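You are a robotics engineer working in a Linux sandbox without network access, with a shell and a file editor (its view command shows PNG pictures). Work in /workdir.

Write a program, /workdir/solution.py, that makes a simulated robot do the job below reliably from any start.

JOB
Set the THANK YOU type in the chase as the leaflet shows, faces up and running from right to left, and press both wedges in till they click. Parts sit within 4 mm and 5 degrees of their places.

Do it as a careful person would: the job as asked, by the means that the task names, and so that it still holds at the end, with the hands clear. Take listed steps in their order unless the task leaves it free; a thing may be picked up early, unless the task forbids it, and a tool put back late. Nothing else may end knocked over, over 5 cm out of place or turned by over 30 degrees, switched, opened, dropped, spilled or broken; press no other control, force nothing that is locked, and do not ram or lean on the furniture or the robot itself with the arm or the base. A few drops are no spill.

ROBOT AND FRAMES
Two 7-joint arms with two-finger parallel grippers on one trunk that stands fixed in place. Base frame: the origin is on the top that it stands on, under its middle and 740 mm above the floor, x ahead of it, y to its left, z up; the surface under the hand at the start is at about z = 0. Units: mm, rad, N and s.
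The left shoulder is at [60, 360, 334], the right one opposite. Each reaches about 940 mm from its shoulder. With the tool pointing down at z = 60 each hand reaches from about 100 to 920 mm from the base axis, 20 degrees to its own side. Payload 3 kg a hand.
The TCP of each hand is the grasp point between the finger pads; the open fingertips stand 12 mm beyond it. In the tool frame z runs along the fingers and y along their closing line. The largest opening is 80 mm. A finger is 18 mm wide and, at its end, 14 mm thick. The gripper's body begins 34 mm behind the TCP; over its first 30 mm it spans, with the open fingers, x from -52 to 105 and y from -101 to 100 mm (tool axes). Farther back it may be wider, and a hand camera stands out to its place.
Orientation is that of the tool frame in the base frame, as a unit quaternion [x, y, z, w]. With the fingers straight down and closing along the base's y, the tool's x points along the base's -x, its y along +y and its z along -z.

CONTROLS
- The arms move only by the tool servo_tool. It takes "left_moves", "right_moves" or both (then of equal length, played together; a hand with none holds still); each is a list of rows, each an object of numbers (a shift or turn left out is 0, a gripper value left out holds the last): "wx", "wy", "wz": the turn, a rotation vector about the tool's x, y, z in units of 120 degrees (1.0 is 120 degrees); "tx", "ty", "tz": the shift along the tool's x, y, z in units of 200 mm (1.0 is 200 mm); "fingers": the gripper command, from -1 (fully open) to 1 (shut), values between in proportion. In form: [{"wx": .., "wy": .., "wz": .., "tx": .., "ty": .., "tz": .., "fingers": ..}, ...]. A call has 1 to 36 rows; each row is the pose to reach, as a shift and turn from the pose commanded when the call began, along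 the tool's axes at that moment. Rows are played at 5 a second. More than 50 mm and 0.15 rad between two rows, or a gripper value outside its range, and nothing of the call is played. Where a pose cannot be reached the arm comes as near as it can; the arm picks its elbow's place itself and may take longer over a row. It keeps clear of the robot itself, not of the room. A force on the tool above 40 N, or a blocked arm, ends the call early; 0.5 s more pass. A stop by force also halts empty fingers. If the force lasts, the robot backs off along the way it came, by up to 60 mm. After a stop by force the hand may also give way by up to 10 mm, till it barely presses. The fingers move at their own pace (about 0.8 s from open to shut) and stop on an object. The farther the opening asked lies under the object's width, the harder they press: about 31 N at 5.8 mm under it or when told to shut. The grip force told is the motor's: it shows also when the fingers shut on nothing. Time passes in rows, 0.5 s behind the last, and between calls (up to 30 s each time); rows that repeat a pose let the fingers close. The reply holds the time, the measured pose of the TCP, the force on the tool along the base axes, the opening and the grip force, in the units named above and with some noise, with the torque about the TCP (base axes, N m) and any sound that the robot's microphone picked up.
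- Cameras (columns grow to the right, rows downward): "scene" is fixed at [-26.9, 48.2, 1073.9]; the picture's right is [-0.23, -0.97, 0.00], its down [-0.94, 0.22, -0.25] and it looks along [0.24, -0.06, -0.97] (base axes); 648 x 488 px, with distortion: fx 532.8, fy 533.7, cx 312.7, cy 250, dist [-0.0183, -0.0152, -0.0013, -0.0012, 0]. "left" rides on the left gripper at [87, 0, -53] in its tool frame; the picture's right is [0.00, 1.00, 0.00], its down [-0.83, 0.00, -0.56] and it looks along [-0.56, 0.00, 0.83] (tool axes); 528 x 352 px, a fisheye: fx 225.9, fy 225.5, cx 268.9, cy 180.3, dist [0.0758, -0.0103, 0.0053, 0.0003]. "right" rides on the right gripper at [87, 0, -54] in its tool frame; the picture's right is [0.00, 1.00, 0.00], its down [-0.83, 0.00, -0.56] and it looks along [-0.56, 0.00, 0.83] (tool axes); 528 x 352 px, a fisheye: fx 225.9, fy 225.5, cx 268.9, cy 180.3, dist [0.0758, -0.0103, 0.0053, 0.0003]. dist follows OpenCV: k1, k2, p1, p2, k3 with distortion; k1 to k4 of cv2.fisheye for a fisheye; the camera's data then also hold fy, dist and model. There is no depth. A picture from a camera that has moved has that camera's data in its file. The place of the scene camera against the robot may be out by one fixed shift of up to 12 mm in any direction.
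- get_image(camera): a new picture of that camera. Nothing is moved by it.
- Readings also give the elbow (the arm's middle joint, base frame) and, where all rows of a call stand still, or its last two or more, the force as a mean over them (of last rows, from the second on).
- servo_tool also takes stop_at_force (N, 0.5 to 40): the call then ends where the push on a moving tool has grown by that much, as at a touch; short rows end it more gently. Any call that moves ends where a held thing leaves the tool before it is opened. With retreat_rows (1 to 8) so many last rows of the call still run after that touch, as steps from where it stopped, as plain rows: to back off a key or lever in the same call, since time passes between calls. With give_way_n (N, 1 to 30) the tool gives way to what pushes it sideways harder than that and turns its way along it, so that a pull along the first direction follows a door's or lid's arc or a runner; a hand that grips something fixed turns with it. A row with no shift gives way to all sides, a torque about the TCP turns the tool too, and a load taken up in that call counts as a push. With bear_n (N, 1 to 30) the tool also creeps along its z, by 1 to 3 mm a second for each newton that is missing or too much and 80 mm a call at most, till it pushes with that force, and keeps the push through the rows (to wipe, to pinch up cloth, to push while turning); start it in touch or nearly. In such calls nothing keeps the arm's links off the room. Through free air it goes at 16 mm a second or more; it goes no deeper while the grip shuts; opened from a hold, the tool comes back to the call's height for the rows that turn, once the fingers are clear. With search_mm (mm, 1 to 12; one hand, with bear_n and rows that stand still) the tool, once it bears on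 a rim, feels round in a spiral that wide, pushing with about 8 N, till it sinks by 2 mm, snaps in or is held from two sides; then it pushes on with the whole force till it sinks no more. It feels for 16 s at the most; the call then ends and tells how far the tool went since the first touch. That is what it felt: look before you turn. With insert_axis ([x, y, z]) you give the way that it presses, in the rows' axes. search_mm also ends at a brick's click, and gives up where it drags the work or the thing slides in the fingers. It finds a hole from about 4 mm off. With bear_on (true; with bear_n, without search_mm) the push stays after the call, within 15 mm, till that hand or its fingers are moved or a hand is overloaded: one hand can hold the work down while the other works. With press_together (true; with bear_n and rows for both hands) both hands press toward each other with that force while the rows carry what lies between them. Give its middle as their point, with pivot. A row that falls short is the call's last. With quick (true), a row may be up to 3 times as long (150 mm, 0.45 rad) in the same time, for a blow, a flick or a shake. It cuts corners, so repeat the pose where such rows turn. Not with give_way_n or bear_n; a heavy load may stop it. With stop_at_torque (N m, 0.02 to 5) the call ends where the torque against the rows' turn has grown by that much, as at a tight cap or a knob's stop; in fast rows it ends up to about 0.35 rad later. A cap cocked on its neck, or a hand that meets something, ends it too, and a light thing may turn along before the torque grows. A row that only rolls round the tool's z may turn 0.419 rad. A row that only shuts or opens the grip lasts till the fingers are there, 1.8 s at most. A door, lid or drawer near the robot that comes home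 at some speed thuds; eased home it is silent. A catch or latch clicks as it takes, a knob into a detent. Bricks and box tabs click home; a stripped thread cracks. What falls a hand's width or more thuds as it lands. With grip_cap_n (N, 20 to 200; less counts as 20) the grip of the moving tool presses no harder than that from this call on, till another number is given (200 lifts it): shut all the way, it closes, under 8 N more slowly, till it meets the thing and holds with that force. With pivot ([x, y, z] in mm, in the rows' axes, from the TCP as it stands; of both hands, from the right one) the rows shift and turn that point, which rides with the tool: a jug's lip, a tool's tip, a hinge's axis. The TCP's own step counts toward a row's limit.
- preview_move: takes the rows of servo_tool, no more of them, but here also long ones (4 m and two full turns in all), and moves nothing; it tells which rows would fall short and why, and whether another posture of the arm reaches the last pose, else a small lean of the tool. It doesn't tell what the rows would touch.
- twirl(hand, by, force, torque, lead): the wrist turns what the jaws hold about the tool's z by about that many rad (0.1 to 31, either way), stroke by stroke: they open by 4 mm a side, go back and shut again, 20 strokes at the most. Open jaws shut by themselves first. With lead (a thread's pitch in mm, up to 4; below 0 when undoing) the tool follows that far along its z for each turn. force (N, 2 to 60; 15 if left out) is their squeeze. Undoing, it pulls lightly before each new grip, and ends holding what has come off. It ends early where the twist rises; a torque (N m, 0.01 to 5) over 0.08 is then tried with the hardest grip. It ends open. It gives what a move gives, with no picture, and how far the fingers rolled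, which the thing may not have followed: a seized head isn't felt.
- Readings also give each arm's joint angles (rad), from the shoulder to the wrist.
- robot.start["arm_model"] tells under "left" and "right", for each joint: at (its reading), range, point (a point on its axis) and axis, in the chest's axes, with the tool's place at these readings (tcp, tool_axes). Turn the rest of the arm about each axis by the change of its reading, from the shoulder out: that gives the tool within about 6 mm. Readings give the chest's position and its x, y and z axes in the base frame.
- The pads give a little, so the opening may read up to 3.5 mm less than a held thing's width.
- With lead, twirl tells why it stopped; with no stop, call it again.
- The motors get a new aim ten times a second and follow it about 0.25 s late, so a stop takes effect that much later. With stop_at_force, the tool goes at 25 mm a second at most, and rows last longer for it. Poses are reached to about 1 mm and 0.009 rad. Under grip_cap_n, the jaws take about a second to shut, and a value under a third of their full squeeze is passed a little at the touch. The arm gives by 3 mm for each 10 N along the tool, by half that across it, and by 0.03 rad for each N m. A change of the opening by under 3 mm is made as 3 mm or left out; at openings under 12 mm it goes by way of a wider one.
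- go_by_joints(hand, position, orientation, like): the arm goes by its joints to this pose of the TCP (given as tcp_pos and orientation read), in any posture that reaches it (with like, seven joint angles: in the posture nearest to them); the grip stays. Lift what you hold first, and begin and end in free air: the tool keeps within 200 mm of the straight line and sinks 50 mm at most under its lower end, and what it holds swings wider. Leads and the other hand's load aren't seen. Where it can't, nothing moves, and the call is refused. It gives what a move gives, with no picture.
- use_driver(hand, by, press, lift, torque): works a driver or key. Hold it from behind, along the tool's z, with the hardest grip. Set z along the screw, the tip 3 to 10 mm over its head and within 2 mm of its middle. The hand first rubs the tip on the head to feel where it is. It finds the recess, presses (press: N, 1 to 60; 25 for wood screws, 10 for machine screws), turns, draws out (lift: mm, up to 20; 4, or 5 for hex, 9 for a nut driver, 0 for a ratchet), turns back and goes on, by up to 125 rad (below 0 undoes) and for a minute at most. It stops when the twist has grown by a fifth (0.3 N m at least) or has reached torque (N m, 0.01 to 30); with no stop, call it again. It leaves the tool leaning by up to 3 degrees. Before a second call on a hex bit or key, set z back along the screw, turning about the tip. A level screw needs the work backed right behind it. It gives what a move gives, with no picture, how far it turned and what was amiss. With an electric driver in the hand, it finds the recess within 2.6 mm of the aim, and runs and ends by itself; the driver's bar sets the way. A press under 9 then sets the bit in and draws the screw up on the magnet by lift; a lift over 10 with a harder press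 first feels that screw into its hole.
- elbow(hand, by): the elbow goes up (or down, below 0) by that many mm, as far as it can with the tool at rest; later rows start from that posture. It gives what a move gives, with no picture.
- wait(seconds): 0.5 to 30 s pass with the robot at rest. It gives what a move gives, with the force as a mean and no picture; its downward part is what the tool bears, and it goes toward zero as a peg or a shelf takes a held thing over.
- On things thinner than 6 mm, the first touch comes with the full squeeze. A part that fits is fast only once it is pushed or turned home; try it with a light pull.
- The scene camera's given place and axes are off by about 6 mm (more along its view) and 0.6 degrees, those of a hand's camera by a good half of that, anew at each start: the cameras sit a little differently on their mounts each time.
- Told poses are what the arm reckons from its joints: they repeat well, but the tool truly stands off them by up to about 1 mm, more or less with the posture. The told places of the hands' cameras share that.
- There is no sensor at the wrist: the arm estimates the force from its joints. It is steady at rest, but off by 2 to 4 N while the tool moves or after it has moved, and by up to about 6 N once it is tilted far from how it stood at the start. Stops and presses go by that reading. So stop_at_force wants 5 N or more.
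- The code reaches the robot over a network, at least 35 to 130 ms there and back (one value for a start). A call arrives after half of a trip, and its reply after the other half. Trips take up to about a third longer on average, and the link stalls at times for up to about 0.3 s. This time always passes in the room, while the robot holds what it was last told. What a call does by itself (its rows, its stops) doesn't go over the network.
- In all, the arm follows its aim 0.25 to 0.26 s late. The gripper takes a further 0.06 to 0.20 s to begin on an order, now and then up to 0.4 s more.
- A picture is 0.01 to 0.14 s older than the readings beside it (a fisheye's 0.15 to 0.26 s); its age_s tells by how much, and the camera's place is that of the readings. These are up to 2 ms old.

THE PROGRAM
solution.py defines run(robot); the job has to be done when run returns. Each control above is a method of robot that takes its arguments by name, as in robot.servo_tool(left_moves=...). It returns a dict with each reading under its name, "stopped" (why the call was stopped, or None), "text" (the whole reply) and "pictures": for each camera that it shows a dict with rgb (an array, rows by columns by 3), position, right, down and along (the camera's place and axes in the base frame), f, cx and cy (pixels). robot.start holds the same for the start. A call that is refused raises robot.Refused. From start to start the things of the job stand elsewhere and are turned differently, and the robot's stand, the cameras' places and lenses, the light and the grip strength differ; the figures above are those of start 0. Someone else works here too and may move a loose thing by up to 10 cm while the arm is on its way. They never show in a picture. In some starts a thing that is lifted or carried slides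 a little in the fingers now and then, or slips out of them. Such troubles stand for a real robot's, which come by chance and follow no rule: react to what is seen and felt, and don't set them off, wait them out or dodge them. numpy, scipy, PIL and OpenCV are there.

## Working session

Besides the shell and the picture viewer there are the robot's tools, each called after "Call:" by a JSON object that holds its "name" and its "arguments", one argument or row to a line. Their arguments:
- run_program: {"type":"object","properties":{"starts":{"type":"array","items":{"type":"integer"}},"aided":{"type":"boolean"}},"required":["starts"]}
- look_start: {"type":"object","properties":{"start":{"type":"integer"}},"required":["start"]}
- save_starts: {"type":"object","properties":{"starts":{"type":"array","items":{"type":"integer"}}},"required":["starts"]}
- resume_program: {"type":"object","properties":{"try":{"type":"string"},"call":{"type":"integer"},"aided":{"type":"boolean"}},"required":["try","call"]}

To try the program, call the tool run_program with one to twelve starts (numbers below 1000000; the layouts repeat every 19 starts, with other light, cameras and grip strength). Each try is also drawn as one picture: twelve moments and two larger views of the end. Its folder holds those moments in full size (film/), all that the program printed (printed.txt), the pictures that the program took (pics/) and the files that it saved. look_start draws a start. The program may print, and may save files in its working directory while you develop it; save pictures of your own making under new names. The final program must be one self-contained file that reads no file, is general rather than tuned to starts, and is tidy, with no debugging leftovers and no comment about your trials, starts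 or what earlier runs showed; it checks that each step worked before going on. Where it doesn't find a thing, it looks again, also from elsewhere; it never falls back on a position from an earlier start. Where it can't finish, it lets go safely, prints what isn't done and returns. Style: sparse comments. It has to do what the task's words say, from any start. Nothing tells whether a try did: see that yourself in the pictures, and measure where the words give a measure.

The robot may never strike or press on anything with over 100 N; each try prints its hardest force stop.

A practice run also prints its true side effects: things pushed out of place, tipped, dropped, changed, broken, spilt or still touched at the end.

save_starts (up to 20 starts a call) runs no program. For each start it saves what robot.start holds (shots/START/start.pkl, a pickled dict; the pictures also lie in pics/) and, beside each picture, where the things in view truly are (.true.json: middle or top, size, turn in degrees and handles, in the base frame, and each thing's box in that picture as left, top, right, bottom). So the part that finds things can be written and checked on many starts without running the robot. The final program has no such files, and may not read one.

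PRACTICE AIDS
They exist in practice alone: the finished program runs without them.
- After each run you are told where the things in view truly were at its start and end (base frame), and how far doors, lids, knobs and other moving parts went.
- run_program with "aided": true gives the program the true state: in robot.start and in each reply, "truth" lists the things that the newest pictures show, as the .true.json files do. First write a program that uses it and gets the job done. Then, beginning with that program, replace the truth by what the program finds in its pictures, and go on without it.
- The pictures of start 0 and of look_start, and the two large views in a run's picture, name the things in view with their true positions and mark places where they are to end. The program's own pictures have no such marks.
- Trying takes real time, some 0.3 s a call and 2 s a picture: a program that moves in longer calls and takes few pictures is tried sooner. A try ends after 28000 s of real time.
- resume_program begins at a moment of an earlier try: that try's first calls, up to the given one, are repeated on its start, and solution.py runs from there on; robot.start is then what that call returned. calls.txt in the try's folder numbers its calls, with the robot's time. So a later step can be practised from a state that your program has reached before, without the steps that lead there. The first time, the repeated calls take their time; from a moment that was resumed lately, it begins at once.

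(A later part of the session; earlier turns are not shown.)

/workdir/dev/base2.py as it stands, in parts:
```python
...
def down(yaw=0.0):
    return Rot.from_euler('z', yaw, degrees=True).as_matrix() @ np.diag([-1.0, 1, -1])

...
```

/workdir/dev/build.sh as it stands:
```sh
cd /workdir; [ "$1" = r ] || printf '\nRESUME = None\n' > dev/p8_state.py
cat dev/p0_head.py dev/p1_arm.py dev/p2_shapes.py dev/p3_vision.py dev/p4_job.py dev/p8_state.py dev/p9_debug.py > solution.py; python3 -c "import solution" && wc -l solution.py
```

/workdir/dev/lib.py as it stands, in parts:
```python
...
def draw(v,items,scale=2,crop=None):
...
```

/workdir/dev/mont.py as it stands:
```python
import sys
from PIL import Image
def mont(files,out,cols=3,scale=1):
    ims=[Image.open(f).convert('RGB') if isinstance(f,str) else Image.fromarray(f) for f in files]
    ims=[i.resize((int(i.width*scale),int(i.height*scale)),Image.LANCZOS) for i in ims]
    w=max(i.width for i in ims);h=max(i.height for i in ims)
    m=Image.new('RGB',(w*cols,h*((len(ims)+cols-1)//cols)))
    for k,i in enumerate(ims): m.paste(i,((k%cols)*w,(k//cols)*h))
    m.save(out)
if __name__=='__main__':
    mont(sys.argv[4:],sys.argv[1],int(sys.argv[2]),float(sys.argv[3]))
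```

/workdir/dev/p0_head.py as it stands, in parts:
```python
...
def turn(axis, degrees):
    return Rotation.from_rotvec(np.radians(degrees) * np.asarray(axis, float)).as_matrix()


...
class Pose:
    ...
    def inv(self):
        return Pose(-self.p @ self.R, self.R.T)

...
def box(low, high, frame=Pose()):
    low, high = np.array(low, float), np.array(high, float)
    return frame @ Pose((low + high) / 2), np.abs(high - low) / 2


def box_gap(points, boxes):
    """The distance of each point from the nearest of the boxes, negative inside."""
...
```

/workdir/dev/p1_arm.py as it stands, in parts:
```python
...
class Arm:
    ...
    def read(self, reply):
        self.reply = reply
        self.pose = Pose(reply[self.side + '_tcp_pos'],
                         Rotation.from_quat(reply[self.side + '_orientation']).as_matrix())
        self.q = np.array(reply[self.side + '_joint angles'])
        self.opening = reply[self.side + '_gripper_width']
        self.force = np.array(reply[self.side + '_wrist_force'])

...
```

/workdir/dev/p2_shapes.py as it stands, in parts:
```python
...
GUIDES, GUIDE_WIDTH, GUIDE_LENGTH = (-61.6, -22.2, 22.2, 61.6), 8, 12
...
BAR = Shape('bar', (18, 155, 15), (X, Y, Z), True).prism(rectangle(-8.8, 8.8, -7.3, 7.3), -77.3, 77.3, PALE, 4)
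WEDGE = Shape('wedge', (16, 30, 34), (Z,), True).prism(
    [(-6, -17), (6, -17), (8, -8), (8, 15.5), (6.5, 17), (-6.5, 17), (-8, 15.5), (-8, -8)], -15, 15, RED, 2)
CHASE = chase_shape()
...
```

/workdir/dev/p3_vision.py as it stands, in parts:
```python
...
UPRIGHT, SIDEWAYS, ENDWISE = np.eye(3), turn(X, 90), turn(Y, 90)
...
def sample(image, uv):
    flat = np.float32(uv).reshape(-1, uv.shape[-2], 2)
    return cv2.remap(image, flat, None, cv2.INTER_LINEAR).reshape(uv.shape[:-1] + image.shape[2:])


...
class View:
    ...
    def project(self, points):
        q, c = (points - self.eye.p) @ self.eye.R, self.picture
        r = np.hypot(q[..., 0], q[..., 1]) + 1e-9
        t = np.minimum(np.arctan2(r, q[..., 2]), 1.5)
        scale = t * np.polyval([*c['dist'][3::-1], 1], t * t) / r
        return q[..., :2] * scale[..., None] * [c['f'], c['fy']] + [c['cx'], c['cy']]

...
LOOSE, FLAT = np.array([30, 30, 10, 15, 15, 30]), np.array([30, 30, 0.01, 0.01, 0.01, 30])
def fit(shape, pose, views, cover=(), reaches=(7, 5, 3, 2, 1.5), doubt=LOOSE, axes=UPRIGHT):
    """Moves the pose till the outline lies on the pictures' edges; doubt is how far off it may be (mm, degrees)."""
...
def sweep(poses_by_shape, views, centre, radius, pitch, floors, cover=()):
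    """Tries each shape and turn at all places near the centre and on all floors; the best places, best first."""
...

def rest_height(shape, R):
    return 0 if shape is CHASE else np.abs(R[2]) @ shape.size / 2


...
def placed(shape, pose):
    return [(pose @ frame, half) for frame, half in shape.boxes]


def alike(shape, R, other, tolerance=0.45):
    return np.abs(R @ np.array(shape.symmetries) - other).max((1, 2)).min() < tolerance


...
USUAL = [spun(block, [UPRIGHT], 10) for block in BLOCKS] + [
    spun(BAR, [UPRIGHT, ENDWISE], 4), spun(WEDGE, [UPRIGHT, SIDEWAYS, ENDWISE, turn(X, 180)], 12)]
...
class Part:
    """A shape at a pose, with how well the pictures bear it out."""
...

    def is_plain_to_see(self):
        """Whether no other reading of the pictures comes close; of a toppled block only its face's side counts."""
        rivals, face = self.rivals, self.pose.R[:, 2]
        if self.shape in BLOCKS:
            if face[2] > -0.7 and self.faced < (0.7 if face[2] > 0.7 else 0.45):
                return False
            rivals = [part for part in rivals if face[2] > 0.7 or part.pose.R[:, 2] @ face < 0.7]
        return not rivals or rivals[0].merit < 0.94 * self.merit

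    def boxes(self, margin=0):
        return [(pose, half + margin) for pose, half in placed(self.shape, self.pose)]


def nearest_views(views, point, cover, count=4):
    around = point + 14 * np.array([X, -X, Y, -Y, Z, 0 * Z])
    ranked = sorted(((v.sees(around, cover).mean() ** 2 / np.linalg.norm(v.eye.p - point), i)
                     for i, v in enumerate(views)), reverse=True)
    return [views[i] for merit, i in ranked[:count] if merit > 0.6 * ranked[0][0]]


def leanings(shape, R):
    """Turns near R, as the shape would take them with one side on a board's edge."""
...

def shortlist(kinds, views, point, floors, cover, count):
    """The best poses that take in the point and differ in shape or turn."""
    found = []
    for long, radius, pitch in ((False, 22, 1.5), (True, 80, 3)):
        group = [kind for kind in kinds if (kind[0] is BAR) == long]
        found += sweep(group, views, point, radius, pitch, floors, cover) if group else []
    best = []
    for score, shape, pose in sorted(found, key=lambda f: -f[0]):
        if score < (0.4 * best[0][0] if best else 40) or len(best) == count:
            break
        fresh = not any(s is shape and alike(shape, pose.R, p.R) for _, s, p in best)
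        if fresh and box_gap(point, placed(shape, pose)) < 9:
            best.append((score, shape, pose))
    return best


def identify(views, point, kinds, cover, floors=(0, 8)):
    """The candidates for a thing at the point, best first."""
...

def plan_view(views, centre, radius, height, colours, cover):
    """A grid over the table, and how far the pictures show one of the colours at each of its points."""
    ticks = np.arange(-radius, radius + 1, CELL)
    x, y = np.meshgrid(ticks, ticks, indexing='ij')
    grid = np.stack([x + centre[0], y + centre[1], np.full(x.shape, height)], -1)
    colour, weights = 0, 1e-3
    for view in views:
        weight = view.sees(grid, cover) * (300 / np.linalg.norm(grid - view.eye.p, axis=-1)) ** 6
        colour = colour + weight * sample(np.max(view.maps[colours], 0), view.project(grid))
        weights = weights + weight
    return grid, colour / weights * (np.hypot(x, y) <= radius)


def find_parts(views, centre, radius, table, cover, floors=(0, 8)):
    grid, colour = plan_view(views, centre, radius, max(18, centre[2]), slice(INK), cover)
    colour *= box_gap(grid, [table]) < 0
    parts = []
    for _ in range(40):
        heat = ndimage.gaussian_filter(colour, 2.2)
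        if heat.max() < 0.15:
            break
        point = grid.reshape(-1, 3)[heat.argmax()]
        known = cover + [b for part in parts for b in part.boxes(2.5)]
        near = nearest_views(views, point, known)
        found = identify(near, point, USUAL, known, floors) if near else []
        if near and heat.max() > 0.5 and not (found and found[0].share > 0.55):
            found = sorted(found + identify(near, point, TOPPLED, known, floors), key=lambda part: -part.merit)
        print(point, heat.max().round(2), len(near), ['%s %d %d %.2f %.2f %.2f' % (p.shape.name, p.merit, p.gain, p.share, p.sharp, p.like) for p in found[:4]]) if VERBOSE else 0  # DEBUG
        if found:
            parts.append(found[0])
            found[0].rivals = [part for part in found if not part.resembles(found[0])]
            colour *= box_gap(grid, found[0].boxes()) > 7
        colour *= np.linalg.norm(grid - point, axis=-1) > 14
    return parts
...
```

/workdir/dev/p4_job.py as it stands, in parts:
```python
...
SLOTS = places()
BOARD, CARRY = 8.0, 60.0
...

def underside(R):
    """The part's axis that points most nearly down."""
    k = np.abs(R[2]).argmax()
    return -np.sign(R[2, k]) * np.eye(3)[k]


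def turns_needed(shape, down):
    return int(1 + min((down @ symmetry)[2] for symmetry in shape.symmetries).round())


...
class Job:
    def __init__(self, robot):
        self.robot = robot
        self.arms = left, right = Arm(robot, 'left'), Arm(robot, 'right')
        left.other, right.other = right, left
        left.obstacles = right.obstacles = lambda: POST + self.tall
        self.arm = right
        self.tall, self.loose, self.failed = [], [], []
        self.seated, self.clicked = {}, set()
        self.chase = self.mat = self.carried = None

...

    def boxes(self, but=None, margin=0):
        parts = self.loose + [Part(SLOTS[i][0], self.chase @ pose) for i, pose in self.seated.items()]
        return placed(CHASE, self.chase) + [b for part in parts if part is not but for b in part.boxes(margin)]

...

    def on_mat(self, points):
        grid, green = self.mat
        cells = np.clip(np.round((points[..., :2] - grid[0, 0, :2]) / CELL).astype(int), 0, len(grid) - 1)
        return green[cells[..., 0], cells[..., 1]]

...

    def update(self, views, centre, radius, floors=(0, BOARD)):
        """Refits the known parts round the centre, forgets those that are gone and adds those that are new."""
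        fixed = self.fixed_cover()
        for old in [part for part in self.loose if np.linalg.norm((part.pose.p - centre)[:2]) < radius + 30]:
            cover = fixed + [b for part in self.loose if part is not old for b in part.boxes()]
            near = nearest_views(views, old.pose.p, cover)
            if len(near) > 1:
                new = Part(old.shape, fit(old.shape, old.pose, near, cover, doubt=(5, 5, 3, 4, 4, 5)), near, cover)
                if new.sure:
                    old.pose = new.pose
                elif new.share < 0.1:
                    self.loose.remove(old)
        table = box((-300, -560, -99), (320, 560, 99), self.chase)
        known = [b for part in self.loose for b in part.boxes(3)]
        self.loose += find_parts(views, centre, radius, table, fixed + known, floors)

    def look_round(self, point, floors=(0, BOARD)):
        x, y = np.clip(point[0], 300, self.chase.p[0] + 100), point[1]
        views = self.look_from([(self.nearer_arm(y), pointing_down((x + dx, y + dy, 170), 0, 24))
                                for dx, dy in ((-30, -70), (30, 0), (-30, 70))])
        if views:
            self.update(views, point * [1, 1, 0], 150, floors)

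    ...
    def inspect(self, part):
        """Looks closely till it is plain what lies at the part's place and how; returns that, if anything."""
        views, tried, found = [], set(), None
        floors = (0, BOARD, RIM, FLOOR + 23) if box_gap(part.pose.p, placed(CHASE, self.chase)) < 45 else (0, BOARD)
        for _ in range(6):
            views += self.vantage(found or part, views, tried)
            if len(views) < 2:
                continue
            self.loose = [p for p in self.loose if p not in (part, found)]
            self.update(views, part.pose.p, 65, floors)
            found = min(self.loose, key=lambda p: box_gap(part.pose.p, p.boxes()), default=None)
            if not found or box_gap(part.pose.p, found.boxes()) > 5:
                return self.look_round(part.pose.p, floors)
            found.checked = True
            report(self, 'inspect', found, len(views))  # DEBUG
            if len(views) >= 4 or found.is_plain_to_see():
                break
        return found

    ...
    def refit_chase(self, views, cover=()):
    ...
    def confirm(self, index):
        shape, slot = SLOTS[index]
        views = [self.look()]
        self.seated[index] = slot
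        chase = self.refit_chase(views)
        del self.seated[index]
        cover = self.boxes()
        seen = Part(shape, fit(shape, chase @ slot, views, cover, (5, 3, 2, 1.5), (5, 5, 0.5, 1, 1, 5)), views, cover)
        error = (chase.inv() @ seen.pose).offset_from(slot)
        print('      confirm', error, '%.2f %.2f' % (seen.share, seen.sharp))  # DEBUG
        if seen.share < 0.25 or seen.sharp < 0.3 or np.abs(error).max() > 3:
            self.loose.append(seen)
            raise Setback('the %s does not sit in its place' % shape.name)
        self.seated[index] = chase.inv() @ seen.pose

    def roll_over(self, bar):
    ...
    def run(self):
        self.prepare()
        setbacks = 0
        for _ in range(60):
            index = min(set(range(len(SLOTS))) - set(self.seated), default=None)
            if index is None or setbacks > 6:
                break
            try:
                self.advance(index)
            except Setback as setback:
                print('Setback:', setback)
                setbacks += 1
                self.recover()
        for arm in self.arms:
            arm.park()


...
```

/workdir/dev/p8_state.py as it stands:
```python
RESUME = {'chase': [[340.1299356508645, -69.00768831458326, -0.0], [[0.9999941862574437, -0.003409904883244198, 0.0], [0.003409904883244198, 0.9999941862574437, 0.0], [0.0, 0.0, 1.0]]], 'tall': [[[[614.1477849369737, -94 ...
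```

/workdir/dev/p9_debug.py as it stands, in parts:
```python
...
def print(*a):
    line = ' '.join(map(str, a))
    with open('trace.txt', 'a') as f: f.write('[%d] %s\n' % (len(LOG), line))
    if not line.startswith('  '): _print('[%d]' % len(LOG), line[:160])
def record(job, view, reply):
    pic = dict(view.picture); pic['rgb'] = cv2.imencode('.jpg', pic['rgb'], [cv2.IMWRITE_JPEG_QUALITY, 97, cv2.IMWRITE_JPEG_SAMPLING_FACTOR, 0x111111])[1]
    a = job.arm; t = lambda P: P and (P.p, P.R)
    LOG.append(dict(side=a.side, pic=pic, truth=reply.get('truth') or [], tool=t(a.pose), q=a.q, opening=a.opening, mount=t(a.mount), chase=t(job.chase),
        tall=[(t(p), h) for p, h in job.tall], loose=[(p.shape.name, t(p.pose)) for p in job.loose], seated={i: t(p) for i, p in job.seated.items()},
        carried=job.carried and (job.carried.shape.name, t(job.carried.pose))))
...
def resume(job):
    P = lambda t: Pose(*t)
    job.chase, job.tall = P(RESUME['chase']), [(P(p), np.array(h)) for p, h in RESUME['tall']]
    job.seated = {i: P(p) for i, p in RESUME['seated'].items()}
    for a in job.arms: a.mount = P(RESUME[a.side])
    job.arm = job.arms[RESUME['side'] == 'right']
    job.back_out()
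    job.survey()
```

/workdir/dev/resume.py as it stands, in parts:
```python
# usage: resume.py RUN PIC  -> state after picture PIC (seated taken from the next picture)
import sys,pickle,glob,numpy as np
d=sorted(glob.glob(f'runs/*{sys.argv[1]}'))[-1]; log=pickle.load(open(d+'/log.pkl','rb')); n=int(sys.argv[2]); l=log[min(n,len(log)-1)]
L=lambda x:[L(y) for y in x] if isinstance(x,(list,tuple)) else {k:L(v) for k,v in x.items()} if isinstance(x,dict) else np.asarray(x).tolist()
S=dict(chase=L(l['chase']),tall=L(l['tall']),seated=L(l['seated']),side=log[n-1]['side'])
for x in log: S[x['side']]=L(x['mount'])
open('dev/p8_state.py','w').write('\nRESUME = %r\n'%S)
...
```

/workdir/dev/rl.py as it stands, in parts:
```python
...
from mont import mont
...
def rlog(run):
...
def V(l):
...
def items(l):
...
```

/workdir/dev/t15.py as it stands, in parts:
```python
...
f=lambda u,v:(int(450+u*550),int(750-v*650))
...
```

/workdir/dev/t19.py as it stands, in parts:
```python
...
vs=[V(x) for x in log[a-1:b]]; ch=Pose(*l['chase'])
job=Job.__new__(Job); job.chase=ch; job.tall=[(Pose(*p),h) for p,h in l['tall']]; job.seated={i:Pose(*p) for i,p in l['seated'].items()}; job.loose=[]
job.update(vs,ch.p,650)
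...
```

View /workdir/pics/b.png

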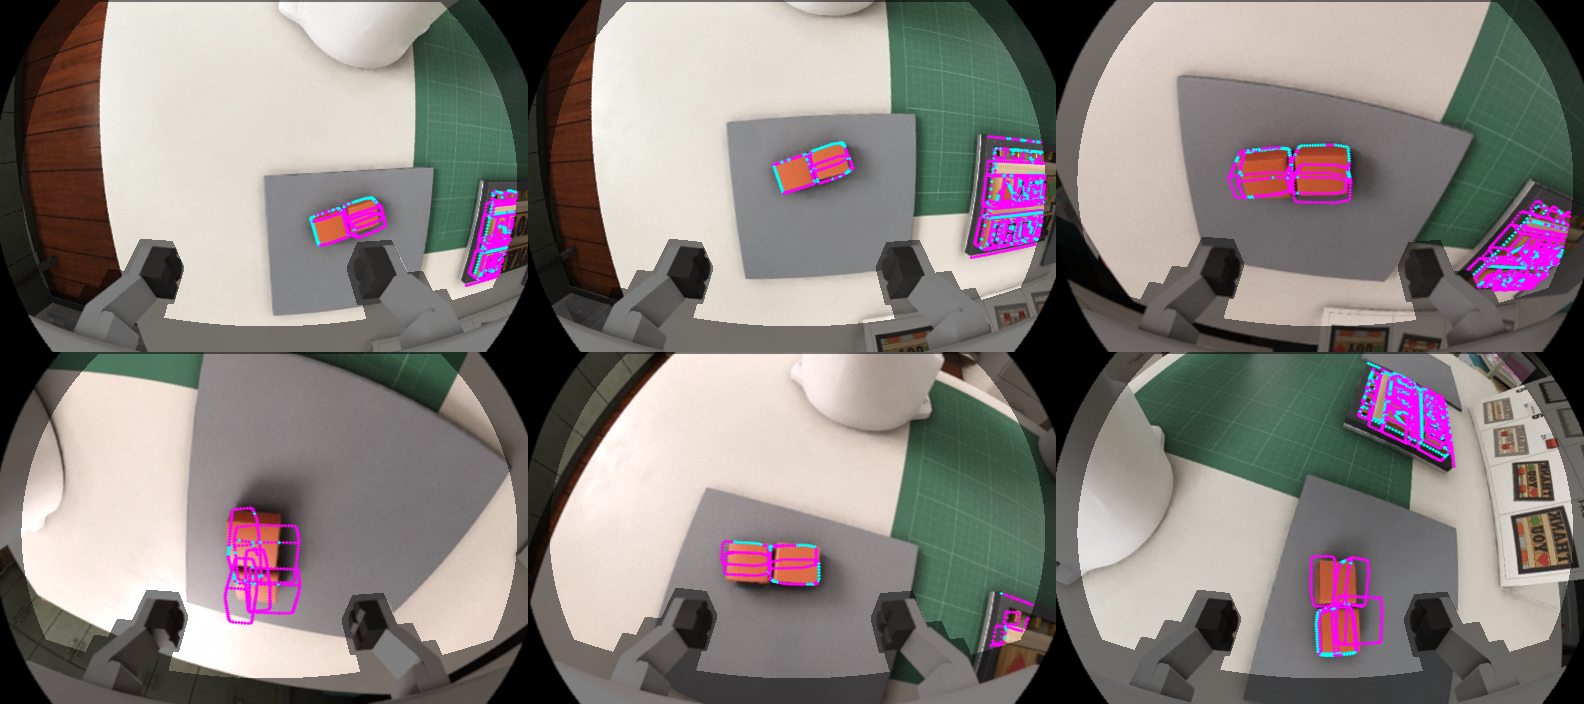

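```bash
cd /workdir; cat > dev/t20.py <<'EOF'
exec(open('dev/rl.py').read())
log=rlog('017_start0'); vs=[V(x) for x in log[33:36]]
W=[Pose(*p) for n,p in log[33]['loose'] if n=='wedge']
for w in W: print(w.p,w.R[:,2],w.R[:,0])
ims=[]
for cover in ([],Part(WEDGE,W[1]).boxes(3)):
  for n in (2,3):
    p=Part(WEDGE,fit(WEDGE,W[0],vs[:n],cover,(4,3,2,1.5),FLAT),vs[:n],cover); print('true',p.pose.p,int(p.merit),int(p.gain),'%.2f %.2f'%(p.share,p.sharp))
    for s,sh,po in shortlist(USUAL,vs[:n],W[0].p,(0,8),cover,9)[:5]: print('      ',int(s),po.p,po.R[:,2],po.R[:,0])
    for q in identify(vs[:n],W[0].p,USUAL,cover)[:2]: print('   ',q.pose.p,q.pose.R[:,2],int(q.merit),int(q.gain),'%.2f %.2f'%(q.share,q.sharp))
ims=[draw(v,[(WEDGE,p.pose)],4,200) for v in vs]
mont(ims,'pics/b.png',3,1)
EOF
python3 dev/t20.py | cut -c1-200
```

```text
[ 295.73 -361.23   15.37] [ 0.27 -0.96 -0.03] [-0.01  0.03 -1.  ]
[ 308.27 -397.69   14.77] [-0.3   0.95  0.03] [-0.01  0.03 -1.  ]
true [ 296.18 -361.79   15.37] 850 842 0.96 0.71
       993 [ 295.73 -362.73   15.  ] [ 0.41 -0.91  0.  ] [0.91 0.41 0.  ]
       988 [ 295.73 -362.73   15.  ] [-0.21  0.98  0.  ] [-0.98 -0.21  0.  ]
       941 [ 297.23 -362.73   17.  ] [0. 0. 1.] [0.81 0.59 0.  ]
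       934 [ 297.23 -362.73   17.  ] [ 0. -0. -1.] [0.81 0.59 0.  ]
       932 [ 297.23 -362.73   17.  ] [ 0. -0. -1.] [1. 0. 0.]
    [ 296.3  -361.07   13.91] [ 0.3  -0.95 -0.1 ] 577 878 0.96 0.36
    [ 296.41 -361.     13.79] [ 0.29 -0.95 -0.08] 565 873 0.96 0.35
true [ 296.37 -361.64   15.37] 737 756 0.90 0.67
       830 [ 295.73 -362.73   15.  ] [ 0.41 -0.91  0.  ] [0.91 0.41 0.  ]
       826 [ 295.73 -362.73   15.  ] [-0.41  0.91  0.  ] [-0.91 -0.41  0.  ]
       791 [ 297.23 -362.73   17.  ] [ 0. -0. -1.] [0.81 0.59 0.  ]
       790 [ 297.23 -362.73   17.  ] [0. 0. 1.] [0.81 0.59 0.  ]
       759 [ 297.23 -364.23   16.  ] [ 0.1  -0.99  0.  ] [ 0. -0. -1.]
    [ 296.35 -361.84   15.23] [ 0.27 -0.96  0.  ] 792 738 0.90 0.71
    [ 296.75 -361.57   16.  ] [ 0.26 -0.96  0.  ] 785 746 0.90 0.69
true [ 296.18 -361.79   15.37] 850 842 0.96 0.71
       992 [ 295.73 -362.73   15.  ] [ 0.41 -0.91  0.  ] [0.91 0.41 0.  ]
       988 [ 295.73 -362.73   15.  ] [-0.21  0.98  0.  ] [-0.98 -0.21  0.  ]
       940 [ 297.23 -362.73   17.  ] [0. 0. 1.] [0.81 0.59 0.  ]
       933 [ 297.23 -362.73   17.  ] [ 0. -0. -1.] [0.81 0.59 0.  ]
       932 [ 297.23 -362.73   17.  ] [ 0. -0. -1.] [1. 0. 0.]
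    [ 296.02 -361.11   13.7 ] [-0.25  0.96  0.11] 588 887 0.95 0.36
    [ 296.13 -361.15   13.68] [-0.26  0.96  0.1 ] 582 879 0.95 0.36
true [ 296.37 -361.64   15.37] 737 756 0.90 0.67
       855 [ 295.73 -362.73   15.  ] [ 0.41 -0.91  0.  ] [0.91 0.41 0.  ]
       850 [ 295.73 -362.73   15.  ] [-0.41  0.91  0.  ] [-0.91 -0.41  0.  ]
       813 [ 297.23 -362.73   17.  ] [0. 0. 1.] [0.81 0.59 0.  ]
       813 [ 297.23 -362.73   17.  ] [ 0. -0. -1.] [0.81 0.59 0.  ]
       768 [ 297.23 -362.73   17.  ] [0. 0. 1.] [1. 0. 0.]
    [ 296.34 -361.83   15.22] [ 0.27 -0.96  0.  ] 791 738 0.90 0.71
    [ 296.35 -361.84   15.23] [ 0.27 -0.96  0.  ] 745 737 0.90 0.71
```

View /workdir/pics/b.png

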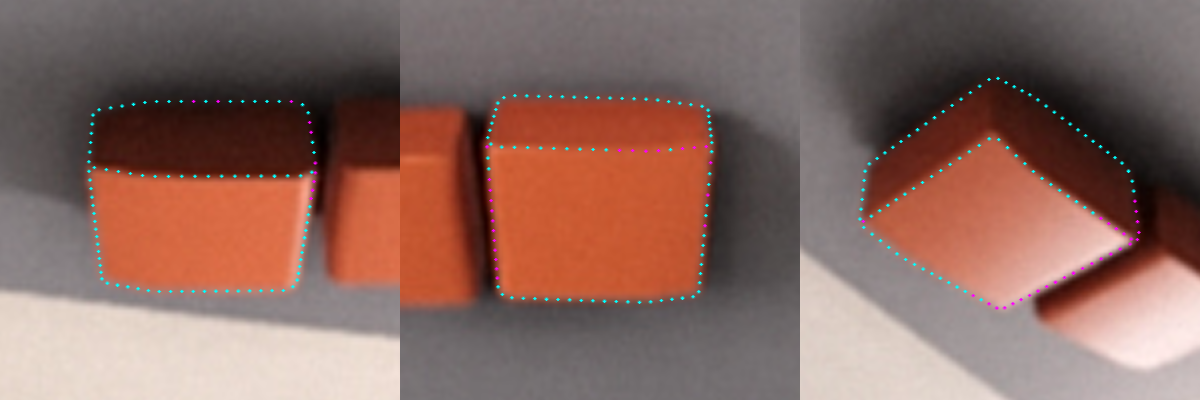

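```bash
cd /workdir; python3 - <<'EOF'
def rep(a,b):
    global s
    assert s.count(a)==1,a
    s=s.replace(a,b)
s=open('dev/p3_vision.py').read()
a=s.index("def shortlist"); b=s.index("def plan_view")
s=s[:a]+'''def shortlist(kinds, views, point, floors, cover):
    """The best poses that take in the point and differ in shape or turn; a wedge gets some in each stance."""
    found = []
    for long, radius, pitch in ((False, 22, 1.5), (True, 80, 3)):
        group = [kind for kind in kinds if (kind[0] is BAR) == long]
        found += sweep(group, views, point, radius, pitch, floors, cover) if group else []
    best = []
    for score, shape, pose in sorted(found, key=lambda f: -f[0]):
        if score < (0.4 * best[0][0] if best else 40) or len(best) >= (12 if best and best[0][1] is WEDGE else 8):
            break
        same = [p.R for _, s, p in best if s is shape and (underside(p.R) @ underside(pose.R)) ** 2 > 0.5]
        if len(same) < 4 and not any(alike(shape, pose.R, R) for R in same) and box_gap(point, placed(shape, pose)) < 9:
            best.append((score, shape, pose))
    return [(shape, pose) for _, shape, pose in best]


def identify(views, point, kinds, cover, floors=(0, 8), hints=()):
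    """The candidates for a thing at the point, best first."""
    def fitted(trials, doubt):
        return [Part(shape, fit(shape, pose, views, cover, (4, 3, 2, 1.5), doubt), views, cover) for shape, pose in trials]

    flat = shortlist(kinds, views, point, floors, cover)
    leaning = shortlist([leanings(shape, pose.R) for shape, pose in flat], views, point, floors, cover)
    hinted = [(part.shape, part.pose) for part in hints if box_gap(point, part.boxes()) < 9]
    parts = sorted(fitted(flat, FLAT) + fitted(leaning[:6] + hinted, LOOSE), key=lambda part: -part.merit)
    if parts and parts[0].shape is WEDGE:
        parts += fitted([(WEDGE, parts[0].pose @ Pose(R=R)) for R in (turn(X, 180), SIDEWAYS, SIDEWAYS.T)], (30, 30, 2, 2, 2, 30))
    parts += fitted([(part.shape, part.pose) for part in parts[:2]], LOOSE)
    return sorted((part for part in parts if part.sure and box_gap(part.pose.p, cover) > 0), key=lambda part: -part.merit)


'''+s[b:]
rep("def find_parts(views, centre, radius, table, cover, floors=(0, 8)):","def find_parts(views, centre, radius, table, cover, floors=(0, 8), hints=()):")
rep("identify(near, point, USUAL, known, floors) if near","identify(near, point, USUAL, known, floors, hints) if near")
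rep('''def rest_height(shape, R):''','''def underside(R):
    """The part's axis that points most nearly down."""
    k = np.abs(R[2]).argmax()
    return -np.sign(R[2, k]) * np.eye(3)[k]


def rest_height(shape, R):''')
rep('''    def is_plain_to_see(self):''','''    def overlaps(self, other):
        return min(box_gap(self.pose.p, other.boxes()), box_gap(other.pose.p, self.boxes())) < 3

    def is_plain_to_see(self):''')
open('dev/p3_vision.py','w').write(s)

s=open('dev/p4_job.py').read()
a=s.index("def underside"); b=s.index("def turns_needed")
s=s[:a]+s[b:]
a=s.index("    def boxes(self, but"); b=s.index("    def on_mat")
s=s[:a]+'''    def in_chase(self):
        return [Part(SLOTS[i][0], self.chase @ SLOTS[i][1]) for i in self.seated]

    def boxes(self, but=None):
        return placed(CHASE, self.chase) + [b for part in self.loose + self.in_chase() if part is not but for b in part.boxes()]

    def fixed_cover(self):
        guides = [(pose, half + 2.5) for pose, half in placed(CHASE, self.chase)[-len(GUIDES):]]
        return self.tall + placed(CHASE, self.chase) + guides + [b for part in self.in_chase() for b in part.boxes(3)]

'''+s[b:]
a=s.index("    def update"); b=s.index("    def look_round")
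s=s[:a]+'''    def update(self, views, centre, radius, floors=(0, BOARD), doubted=()):
        """Refits the known parts round the centre, forgets those that are gone and adds those that are new."""
        fixed, doubted, unseen = self.fixed_cover(), list(doubted), []
        self.loose = [part for part in self.loose if part not in doubted]
        for old in [part for part in self.loose if np.linalg.norm((part.pose.p - centre)[:2]) < radius + 30]:
            cover = fixed + [b for part in self.loose + doubted if not part.overlaps(old) for b in part.boxes()]
            near = nearest_views(views, old.pose.p, cover)
            if len(near) > 1:
                new = Part(old.shape, fit(old.shape, old.pose, near, cover, doubt=(5, 5, 3, 4, 4, 5)), near, cover)
                if new.sure and new.sharp > 0.5 and not any(part.overlaps(new) for part in doubted):
                    old.pose = new.pose
                else:
                    self.loose.remove(old)
                    doubted.append(old)
                    unseen += [old] * bool(new.share > 0.2)
        table = box((-300, -560, -99), (320, 560, 99), self.chase)
        known = [b for part in self.loose for b in part.boxes(3)]
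        found = [part for part in find_parts(views, centre, radius, table, fixed + known, floors, doubted) if not any(
            part.shape is other.shape and np.linalg.norm(part.pose.p - other.pose.p) < 16 for other in self.in_chase())]
        self.loose += found + [old for old in unseen if not any(part.overlaps(old) for part in found)]

'''+s[b:]
rep('''            self.loose = [p for p in self.loose if p not in (part, found)]
            self.update(views, part.pose.p, 65, floors)
''','''            self.update(views, part.pose.p, 65, floors, [found or part])
''')
rep("self.seated, self.clicked = {}, set()","self.seated, self.clicked = set(), set()")
rep('''        self.seated[index] = slot
        chase = self.refit_chase(views)
        del self.seated[index]
''','''        chase = self.refit_chase(views, placed(shape, self.chase @ slot))
''')
rep("        self.seated[index] = chase.inv() @ seen.pose\n","        self.seated.add(index)\n")
rep("set(range(len(SLOTS))) - set(self.seated)","set(range(len(SLOTS))) - self.seated")
open('dev/p4_job.py','w').write(s)
s=open('dev/p9_debug.py').read()
rep("seated={i: t(p) for i, p in job.seated.items()}","seated={i: t(SLOTS[i][1]) for i in job.seated}")
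rep("job.seated = {i: P(p) for i, p in RESUME['seated'].items()}","job.seated = set(RESUME['seated'])")
open('dev/p9_debug.py','w').write(s)
EOF
sed -i "s/job.seated={i:Pose(\*p) for i,p in l\['seated'\].items()}/job.seated=set(l['seated'])/" dev/t19.py
sed -i '/shortlist/d' dev/t20.py; python3 dev/t20.py | cut -c1-200; python3 dev/t13.py 2>&1 | cut -c1-110 | tail -32; python3 dev/resume.py 017_start0 33; sh dev/build.sh r
```

```text
[ 295.73 -361.23   15.37] [ 0.27 -0.96 -0.03] [-0.01  0.03 -1.  ]
[ 308.27 -397.69   14.77] [-0.3   0.95  0.03] [-0.01  0.03 -1.  ]
true [ 296.18 -361.79   15.37] 850 842 0.96 0.71
    [ 296.39 -361.82   16.  ] [ 0.26 -0.97  0.  ] 886 822 0.96 0.72
    [ 296.25 -361.83   15.25] [ 0.27 -0.96  0.  ] 850 806 0.96 0.75
true [ 296.37 -361.64   15.37] 737 756 0.90 0.67
    [ 296.35 -361.84   15.23] [ 0.27 -0.96  0.  ] 792 738 0.90 0.71
    [ 296.35 -361.85   15.22] [ 0.27 -0.96  0.  ] 789 738 0.90 0.71
true [ 296.18 -361.79   15.37] 850 842 0.96 0.71
    [ 296.29 -361.81   16.  ] [ 0.28 -0.96  0.  ] 903 820 0.96 0.74
    [ 296.24 -361.82   15.24] [ 0.27 -0.96  0.  ] 853 806 0.96 0.76
true [ 296.37 -361.64   15.37] 737 756 0.90 0.67
    [ 296.34 -361.85   15.21] [ 0.27 -0.96  0.  ] 790 738 0.90 0.71
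    [ 296.35 -361.86   15.22] [ 0.28 -0.96  0.01] 789 739 0.90 0.71
  7s
6 wedge wedge [241.0, -232.0, 12.0] 90 [ 0.64 -0.6   0.25] 0 0 856 0.95 0.90 0.70 wedge 0.94
6 wedge wedge [262.0, -335.0, 16.0] 90 [ 0.84 -0.24  0.  ] 0 0 904 0.86 0.80 0.70 wedge 0.92
  7s
8 wedge wedge [292.0, -330.0, 16.0] 90 [-1.08 -0.33 -0.22] 0 0 962 0.97 0.93 0.70 wedge 0.94
8 bar bar [255.0, -530.0, 14.0] 19 [-0.7  -1.04  0.24] 0 0 2796 0.98 0.88 0.70 bar 0.90
  7s
11 wedge wedge [246.0, -111.0, 13.0] 83 [-0.9   0.28  0.09] 0 0 779 0.94 0.85 0.70 wedge 0.96
11 bar bar [365.0, -295.0, 16.0] 0 [-2.35 -2.07 -7.  ] 1 89 1937 0.79 0.39 0.70 None 0.00
  7s
12 wedge wedge [260.0, -354.0, 16.0] 90 [-0.71  0.15  0.  ] 0 0 966 0.95 0.89 0.70 wedge 0.98
12 wedge wedge [281.0, -428.0, 16.0] 90 [ 0.05 -0.57 -0.  ] 0 0 831 0.87 0.79 0.70 wedge 0.91
  7s
13 wedge wedge [241.0, -264.0, 12.0] 88 [-0.82  0.54 -0.51] 1 0 858 0.97 0.91 0.70 wedge 0.94
  7s
14 wedge wedge [190.0, -410.0, 12.0] 95 [ 0.37  0.78 -0.54] 0 0 954 0.92 0.78 0.70 wedge 1.00
14 wedge wedge [223.0, -355.0, 16.0] 90 [0.66 0.81 0.24] 0 0 1004 0.99 0.89 0.70 wedge 0.99
14 bar bar [244.0, -502.0, 16.0] 0 [ 0.36  1.25 -0.31] 0 14 2502 1.00 0.55 0.70 bar 0.86
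14 bar bar [327.0, -527.0, 15.0] 6 [1.04 1.61 0.69] 0 5 2460 0.98 0.54 0.70 bar 0.76
  7s
15 NONE letter o block[469.0, 51.0, 13.0]
15 wedge wedge [244.0, -229.0, 13.0] 81 [ 0.67 -0.15 -0.26] 0 0 811 0.96 0.89 0.70 wedge 1.00
15 wedge wedge [258.0, -403.0, 16.0] 90 [-0.11 -0.07 -0.49] 0 0 863 0.84 0.78 0.70 wedge 0.90
  7s
17 wedge wedge [280.0, -227.0, 16.0] 90 [-0.01 -0.09  0.31] 1 0 928 0.94 0.80 0.70 wedge 0.94
17 wedge wedge [297.0, -278.0, 16.0] 90 [-0.48  0.07  0.  ] 0 0 948 0.96 0.75 0.70 wedge 0.97
17 bar bar [406.0, -289.0, 16.0] 0 [ 0.97  8.01 -0.19] 0 1 1917 0.71 0.68 0.70 bar 0.77
  7s
18 wedge wedge [228.0, -467.0, 16.0] 90 [-0.79  0.69 -1.49] 0 1 982 0.93 0.88 0.70 wedge 0.98
18 wedge wedge [262.0, -423.0, 16.0] 90 [-0.46  0.83 -0.57] 0 0 978 0.95 0.89 0.70 wedge 0.91
  7s
[-0.12 -0.07 -0.5   0.17  0.    0.8   0.67] [1.32 1.22 0.66 0.9  0.91 0.97 0.85] [-2.35 -2.07 -7.   -0.91 -2.4
runs/017_start0 ['523', '1049.5', 's', 'get_image'] [0, 1, 2, 3, 4, 5, 6, 7, 8, 9, 10, 11]
1499 solution.py
```

Call:
{"name": "resume_program", "arguments": {
  "try": "017_start0",
  "call": 523,
  "aided": true
}}

```text
start 0: the program ran to its end; ended at 1296 s after 120 calls; force stops 0; side effects: none; picture: runs/018_start0/film.png
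truly, at the start (base frame, mm): letter t block middle [369.0, 238.0, 20.0], turned -92.0 degrees; letter h block middle [290.0, 108.0, 20.0], turned -92.0 degrees; letter a block middle [468.0, 343.0, 18.0], turned -20.0 degrees; letter n block middle [443.0, 170.0, 20.0], turned -92.0 degrees; letter k block middle [295.0, 306.0, 20.0], turned -92.0 degrees; spacer bar middle [359.0, -284.0, 16.0], turned 18.0 degrees; heart ornament middle [368.0, 172.0, 20.0], turned -92.0 degrees; letter y block middle [478.0, 260.0, 20.0], turned -17.0 degrees; letter o block middle [473.0, 96.0, 20.0], turned 30.0 degrees; letter u block middle [191.0, 258.0, 12.0], turned -37.0 degrees; flower ornament middle [174.0, 134.0, 12.0], turned 60.0 degrees; spacer bar middle [253.0, -394.0, 16.0], turned -94.0 degrees; locking wedge middle [296.0, -363.0, 16.0], turned 15.0 degrees; locking wedge middle [308.0, -399.0, 16.0], turned -163.0 degrees; type leaflet middle [611.0, -92.0, 133.0], turned -89.0 degrees; type chase middle [340.0, -70.0, 10.0], turned -90.0 degrees
truly, at the end (base frame, mm): letter t block middle [387.0, -134.0, 19.0], turned -90.0 degrees; letter h block middle [387.0, -103.0, 19.0], turned -90.0 degrees; letter a block middle [387.0, -71.0, 19.0], turned -90.0 degrees; letter n block middle [387.0, -40.0, 19.0], turned -90.0 degrees; letter k block middle [387.0, -9.0, 19.0], turned -90.0 degrees; spacer bar middle [358.0, -69.0, 15.0], turned -90.0 degrees; heart ornament middle [329.0, -129.0, 19.0], turned -90.0 degrees; letter y block middle [329.0, -96.0, 19.0], turned -90.0 degrees; letter o block middle [329.0, -68.0, 19.0], turned -90.0 degrees; letter u block middle [329.0, -42.0, 19.0], turned -90.0 degrees; flower ornament middle [329.0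, -9.0, 19.0], turned -90.0 degrees; spacer bar middle [300.0, -70.0, 15.0], turned 90.0 degrees; locking wedge middle [281.0, -112.0, 24.0], turned -90.0 degrees; locking wedge middle [282.0, -28.0, 24.0], turned -89.0 degrees; furniture board middle [343.0, -362.0, 4.0], turned -87.0 degrees
[32] end: seated 14 clicked 0 time 1295 cpu 38
```

```bash
cd /workdir; grep -v "chase \[" runs/018_start0/trace.txt | cut -c1-400 | head -70
```

```text
[14]   survey wedge(307,-399) wedge(296,-363)
[16]     seen wedge [ 296.6 -361.6   15.4] yaw -164 tilt 89 0.97 0.73 rival 0.90 2 | true locking wedge [ 0.6  1.4 -0.6] yaw 15 tilt 90
[16]     wedge set 14.0 move
[17]       pre-grasp [-0.9  0.1 -0.2] 1.00 0.72
[18]       in hand [-0.2  0.2 -0.3  0.1 -0.1 -0.1] 0.90 0.94
[18]       put down [0.2 0.2 0.1] None
[20]     seen wedge [212.9 123.9  16.8] yaw -91 tilt 7 0.91 0.77 rival 0.94 2 | true locking wedge [-0.1 -0.1 -0.2] yaw -91 tilt 0
[20]     wedge set 1.1 
[21]       pre-grasp [0.4 2.2 5.7] 0.94 0.56
[22]       in hand [ 0.1 -0.1  0.3  0.   0.8  0. ] 0.99 0.58
[22]       seat [ 0.7  0.4 -0.1] None [1.1 0.3 2.3]
[22]       press time: 1190.4
left_tcp_pos: [387.1, 613.5, 344.2]
left_orientation: [-0.004, 1.0, -0.005, -0.008]
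left_wrist_force: [2.6, -0.3, -3.2]
left_mean force: [2.58, -0.26, -3.11]
left_torque: [0.0, 0.17, -0.07]
left_gripper_width: 80.0
left_grasp_force: 0.1
left_joint angles: [0.0, -0.496, -0.597, 2.447, -0.297, 1.152, -0.401]
left_elbow: [-30.0, 405.9, 643.9]
right_tcp_pos: [282.0, -111.9, 35.9]
right_orientation: [-0.002, 1.0, 0.005, 0.005]
right_wrist_force: [-4.8, -9.8, 26.6]
right_mean force: [-4.08, -8.63, 24.55]
right_torque: [0.16, 0.07, -0.09]
right_gripper_width: 29.4
right_grasp_force: 31.4
right_joint angles: [0.838, 0.225, 0.002, 2.894, -0.009, 0.007, 0.843]
right_elbow: [161.0, -248.1, 624.0]
right joints allow a turn about the tool's z of: [2.094, -5.411]
chest position: [-0.0, 0.1, 333.9]
chest axes: [[1.0, 0.0, 0.0002], [0.0, 1.0, -0.0001], [-0.0002, 0.0001, 1.0]]
heard: snap
[23]       confirm [-0.2 -0.2  0.  -0.4 -0.   0.9] 0.93 0.72
[25]     seen wedge [ 308.8 -399.8   15.5] yaw 16 tilt 90 0.94 0.87 rival 0.92 2 | true locking wedge [ 0.8  0.2 -0.5] yaw -164 tilt 90
[25]     wedge set 14.0 move
[26]       pre-grasp [-0.4 -0.2 -1.5] 0.92 0.61
[27]       in hand [-0.2 -0.1 -0.8  0.1  0.4 -0.1] 1.00 0.87
[27]       put down [-0.3 -0.4 -0.4] None
[29]     seen wedge [ 179.  -261.4   15.2] yaw 134 tilt 0 0.97 0.93 rival 0.89 2 | true locking wedge [-1.   0.6 -1.8] yaw -45 tilt 0
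[29]     wedge set 3.3 
[30]       pre-grasp [ 0.2  0.4 -0.2] 0.99 0.92
[31]       in hand [-0.3 -0.3 -1.2  0.1 -0.7 -0. ] 1.00 0.84
[31]       seat [-0.4 -0.2  0.4] None [3.6 1.1 0. ]
[31]       press time: 1286.8
left_tcp_pos: [282.5, -27.1, 36.9]
left_orientation: [0.995, 0.008, -0.097, 0.001]
left_wrist_force: [1.3, 5.8, 27.5]
left_mean force: [0.46, 5.5, 25.1]
left_torque: [0.33, 0.31, 0.04]
left_gripper_width: 29.4
left_grasp_force: 31.5
left_joint angles: [0.946, 0.382, 0.086, 2.468, 0.344, 0.415, -2.423]
left_elbow: [167.9, 198.0, 596.9]
right_tcp_pos: [386.9, -612.8, 343.7]
right_orientation: [0.004, 1.0, 0.004, -0.007]
right_wrist_force: [1.7, 0.0, -0.5]
right_mean force: [1.69, -0.03, -0.48]
right_torque: [-0.32, 0.14, 0.04]
right_gripper_width: 80.0
right_grasp_force: 0.1
right_joint angles: [0.005, -0.501, -0.602, 2.452, -0.304, 1.147, -0.396]
right_elbow: [-32.0, -406.9, 644.1]
left joints allow a turn about the tool's z of: [2.269, -5.061]
chest position: [-0.0, 0.1, 333.9]
chest axes: [[1.0, 0.0, 0.0003], [0.0, 1.0, 0.0], [-0.0003, 0.0, 1.0]]
heard: snap
[32]       confirm [-0.8 -0.3  0.2  0.4  0.1  0.8] 0.84 0.86
[32] end: seated 14 clicked 0 time 1295 cpu 38
```

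```bash
cd /workdir; ls runs/018_start0 runs/018_start0/film; python3 -c "
from PIL import Image
im=Image.open('runs/018_start0/film.png'); print(im.size); w,h=im.size; im.crop((0,int(h*0.55),w,h)).save('pics/b.png')"; tail -22 runs/018_start0/calls.txt | head -14
```

```text
runs/018_start0:
calls.txt
film
film.png
log.pkl
pics
printed.txt
solution.py
trace.txt

runs/018_start0/film:
00_843s.png
01_890s.png
02_939s.png
03_939s.png
04_989s.png
05_1041s.png
06_1099s.png
07_1159s.png
08_1222s.png
09_1222s.png
10_1287s.png
11_1296s.png
(1280, 1000)
622 1254.1 s go_by_joints
623 1254.6 s get_image
624 1257.0 s go_by_joints
625 1258.8 s go_by_joints
626 1259.2 s get_image
627 1266.4 s go_by_joints
628 1266.8 s get_image
629 1268.1 s servo_tool
630 1272.4 s servo_tool
631 1273.6 s servo_tool
632 1275.5 s servo_tool
633 1277.2 s go_by_joints
634 1278.9 s go_by_joints
635 1280.0 s servo_tool
```

View /workdir/pics/b.png

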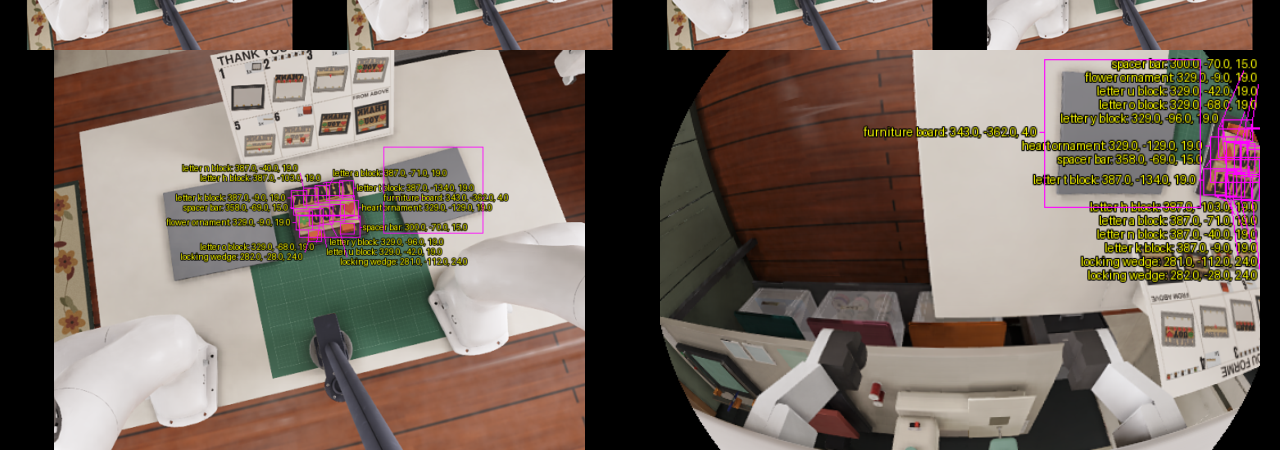

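```bash
cd /workdir; python3 - <<'EOF'
exec(open('dev/rl.py').read())
log=rlog('018_start0')
a=draw(V(log[31]),[],1.5); b=draw(V(log[21]),[],1.5)
# rectified top view of the chase and of the leaflet from the survey pictures
vs=[V(l) for l in log[:14]]; l=log[5]; (fp,fR),h=l['tall'][0]; F=Pose(fp,fR)
y,z=np.meshgrid(np.arange(212,-212,-.55),np.arange(148,-148,-.56)); pts=F(np.stack([0*y-30,y,z],-1))
best=min(vs,key=lambda v:np.linalg.norm(v.eye.p-F((-200,-100,-50)))); c=np.uint8(sample(best.rgb,best.project(pts)))
c=cv2.resize(c,(792,528))
v=V(log[31]); ch=Pose(*log[31]['chase']); yy,xx=np.meshgrid(np.arange(148,-149,-.375),np.arange(99,-99,-.375)); d=np.uint8(sample(v.rgb,v.project(ch(np.stack([xx,yy,0*xx+30],-1)))))
mont([a,b,c,cv2.resize(d,(792,528))],'pics/b.png',2,1)
EOF
```

```text
(no output)
```

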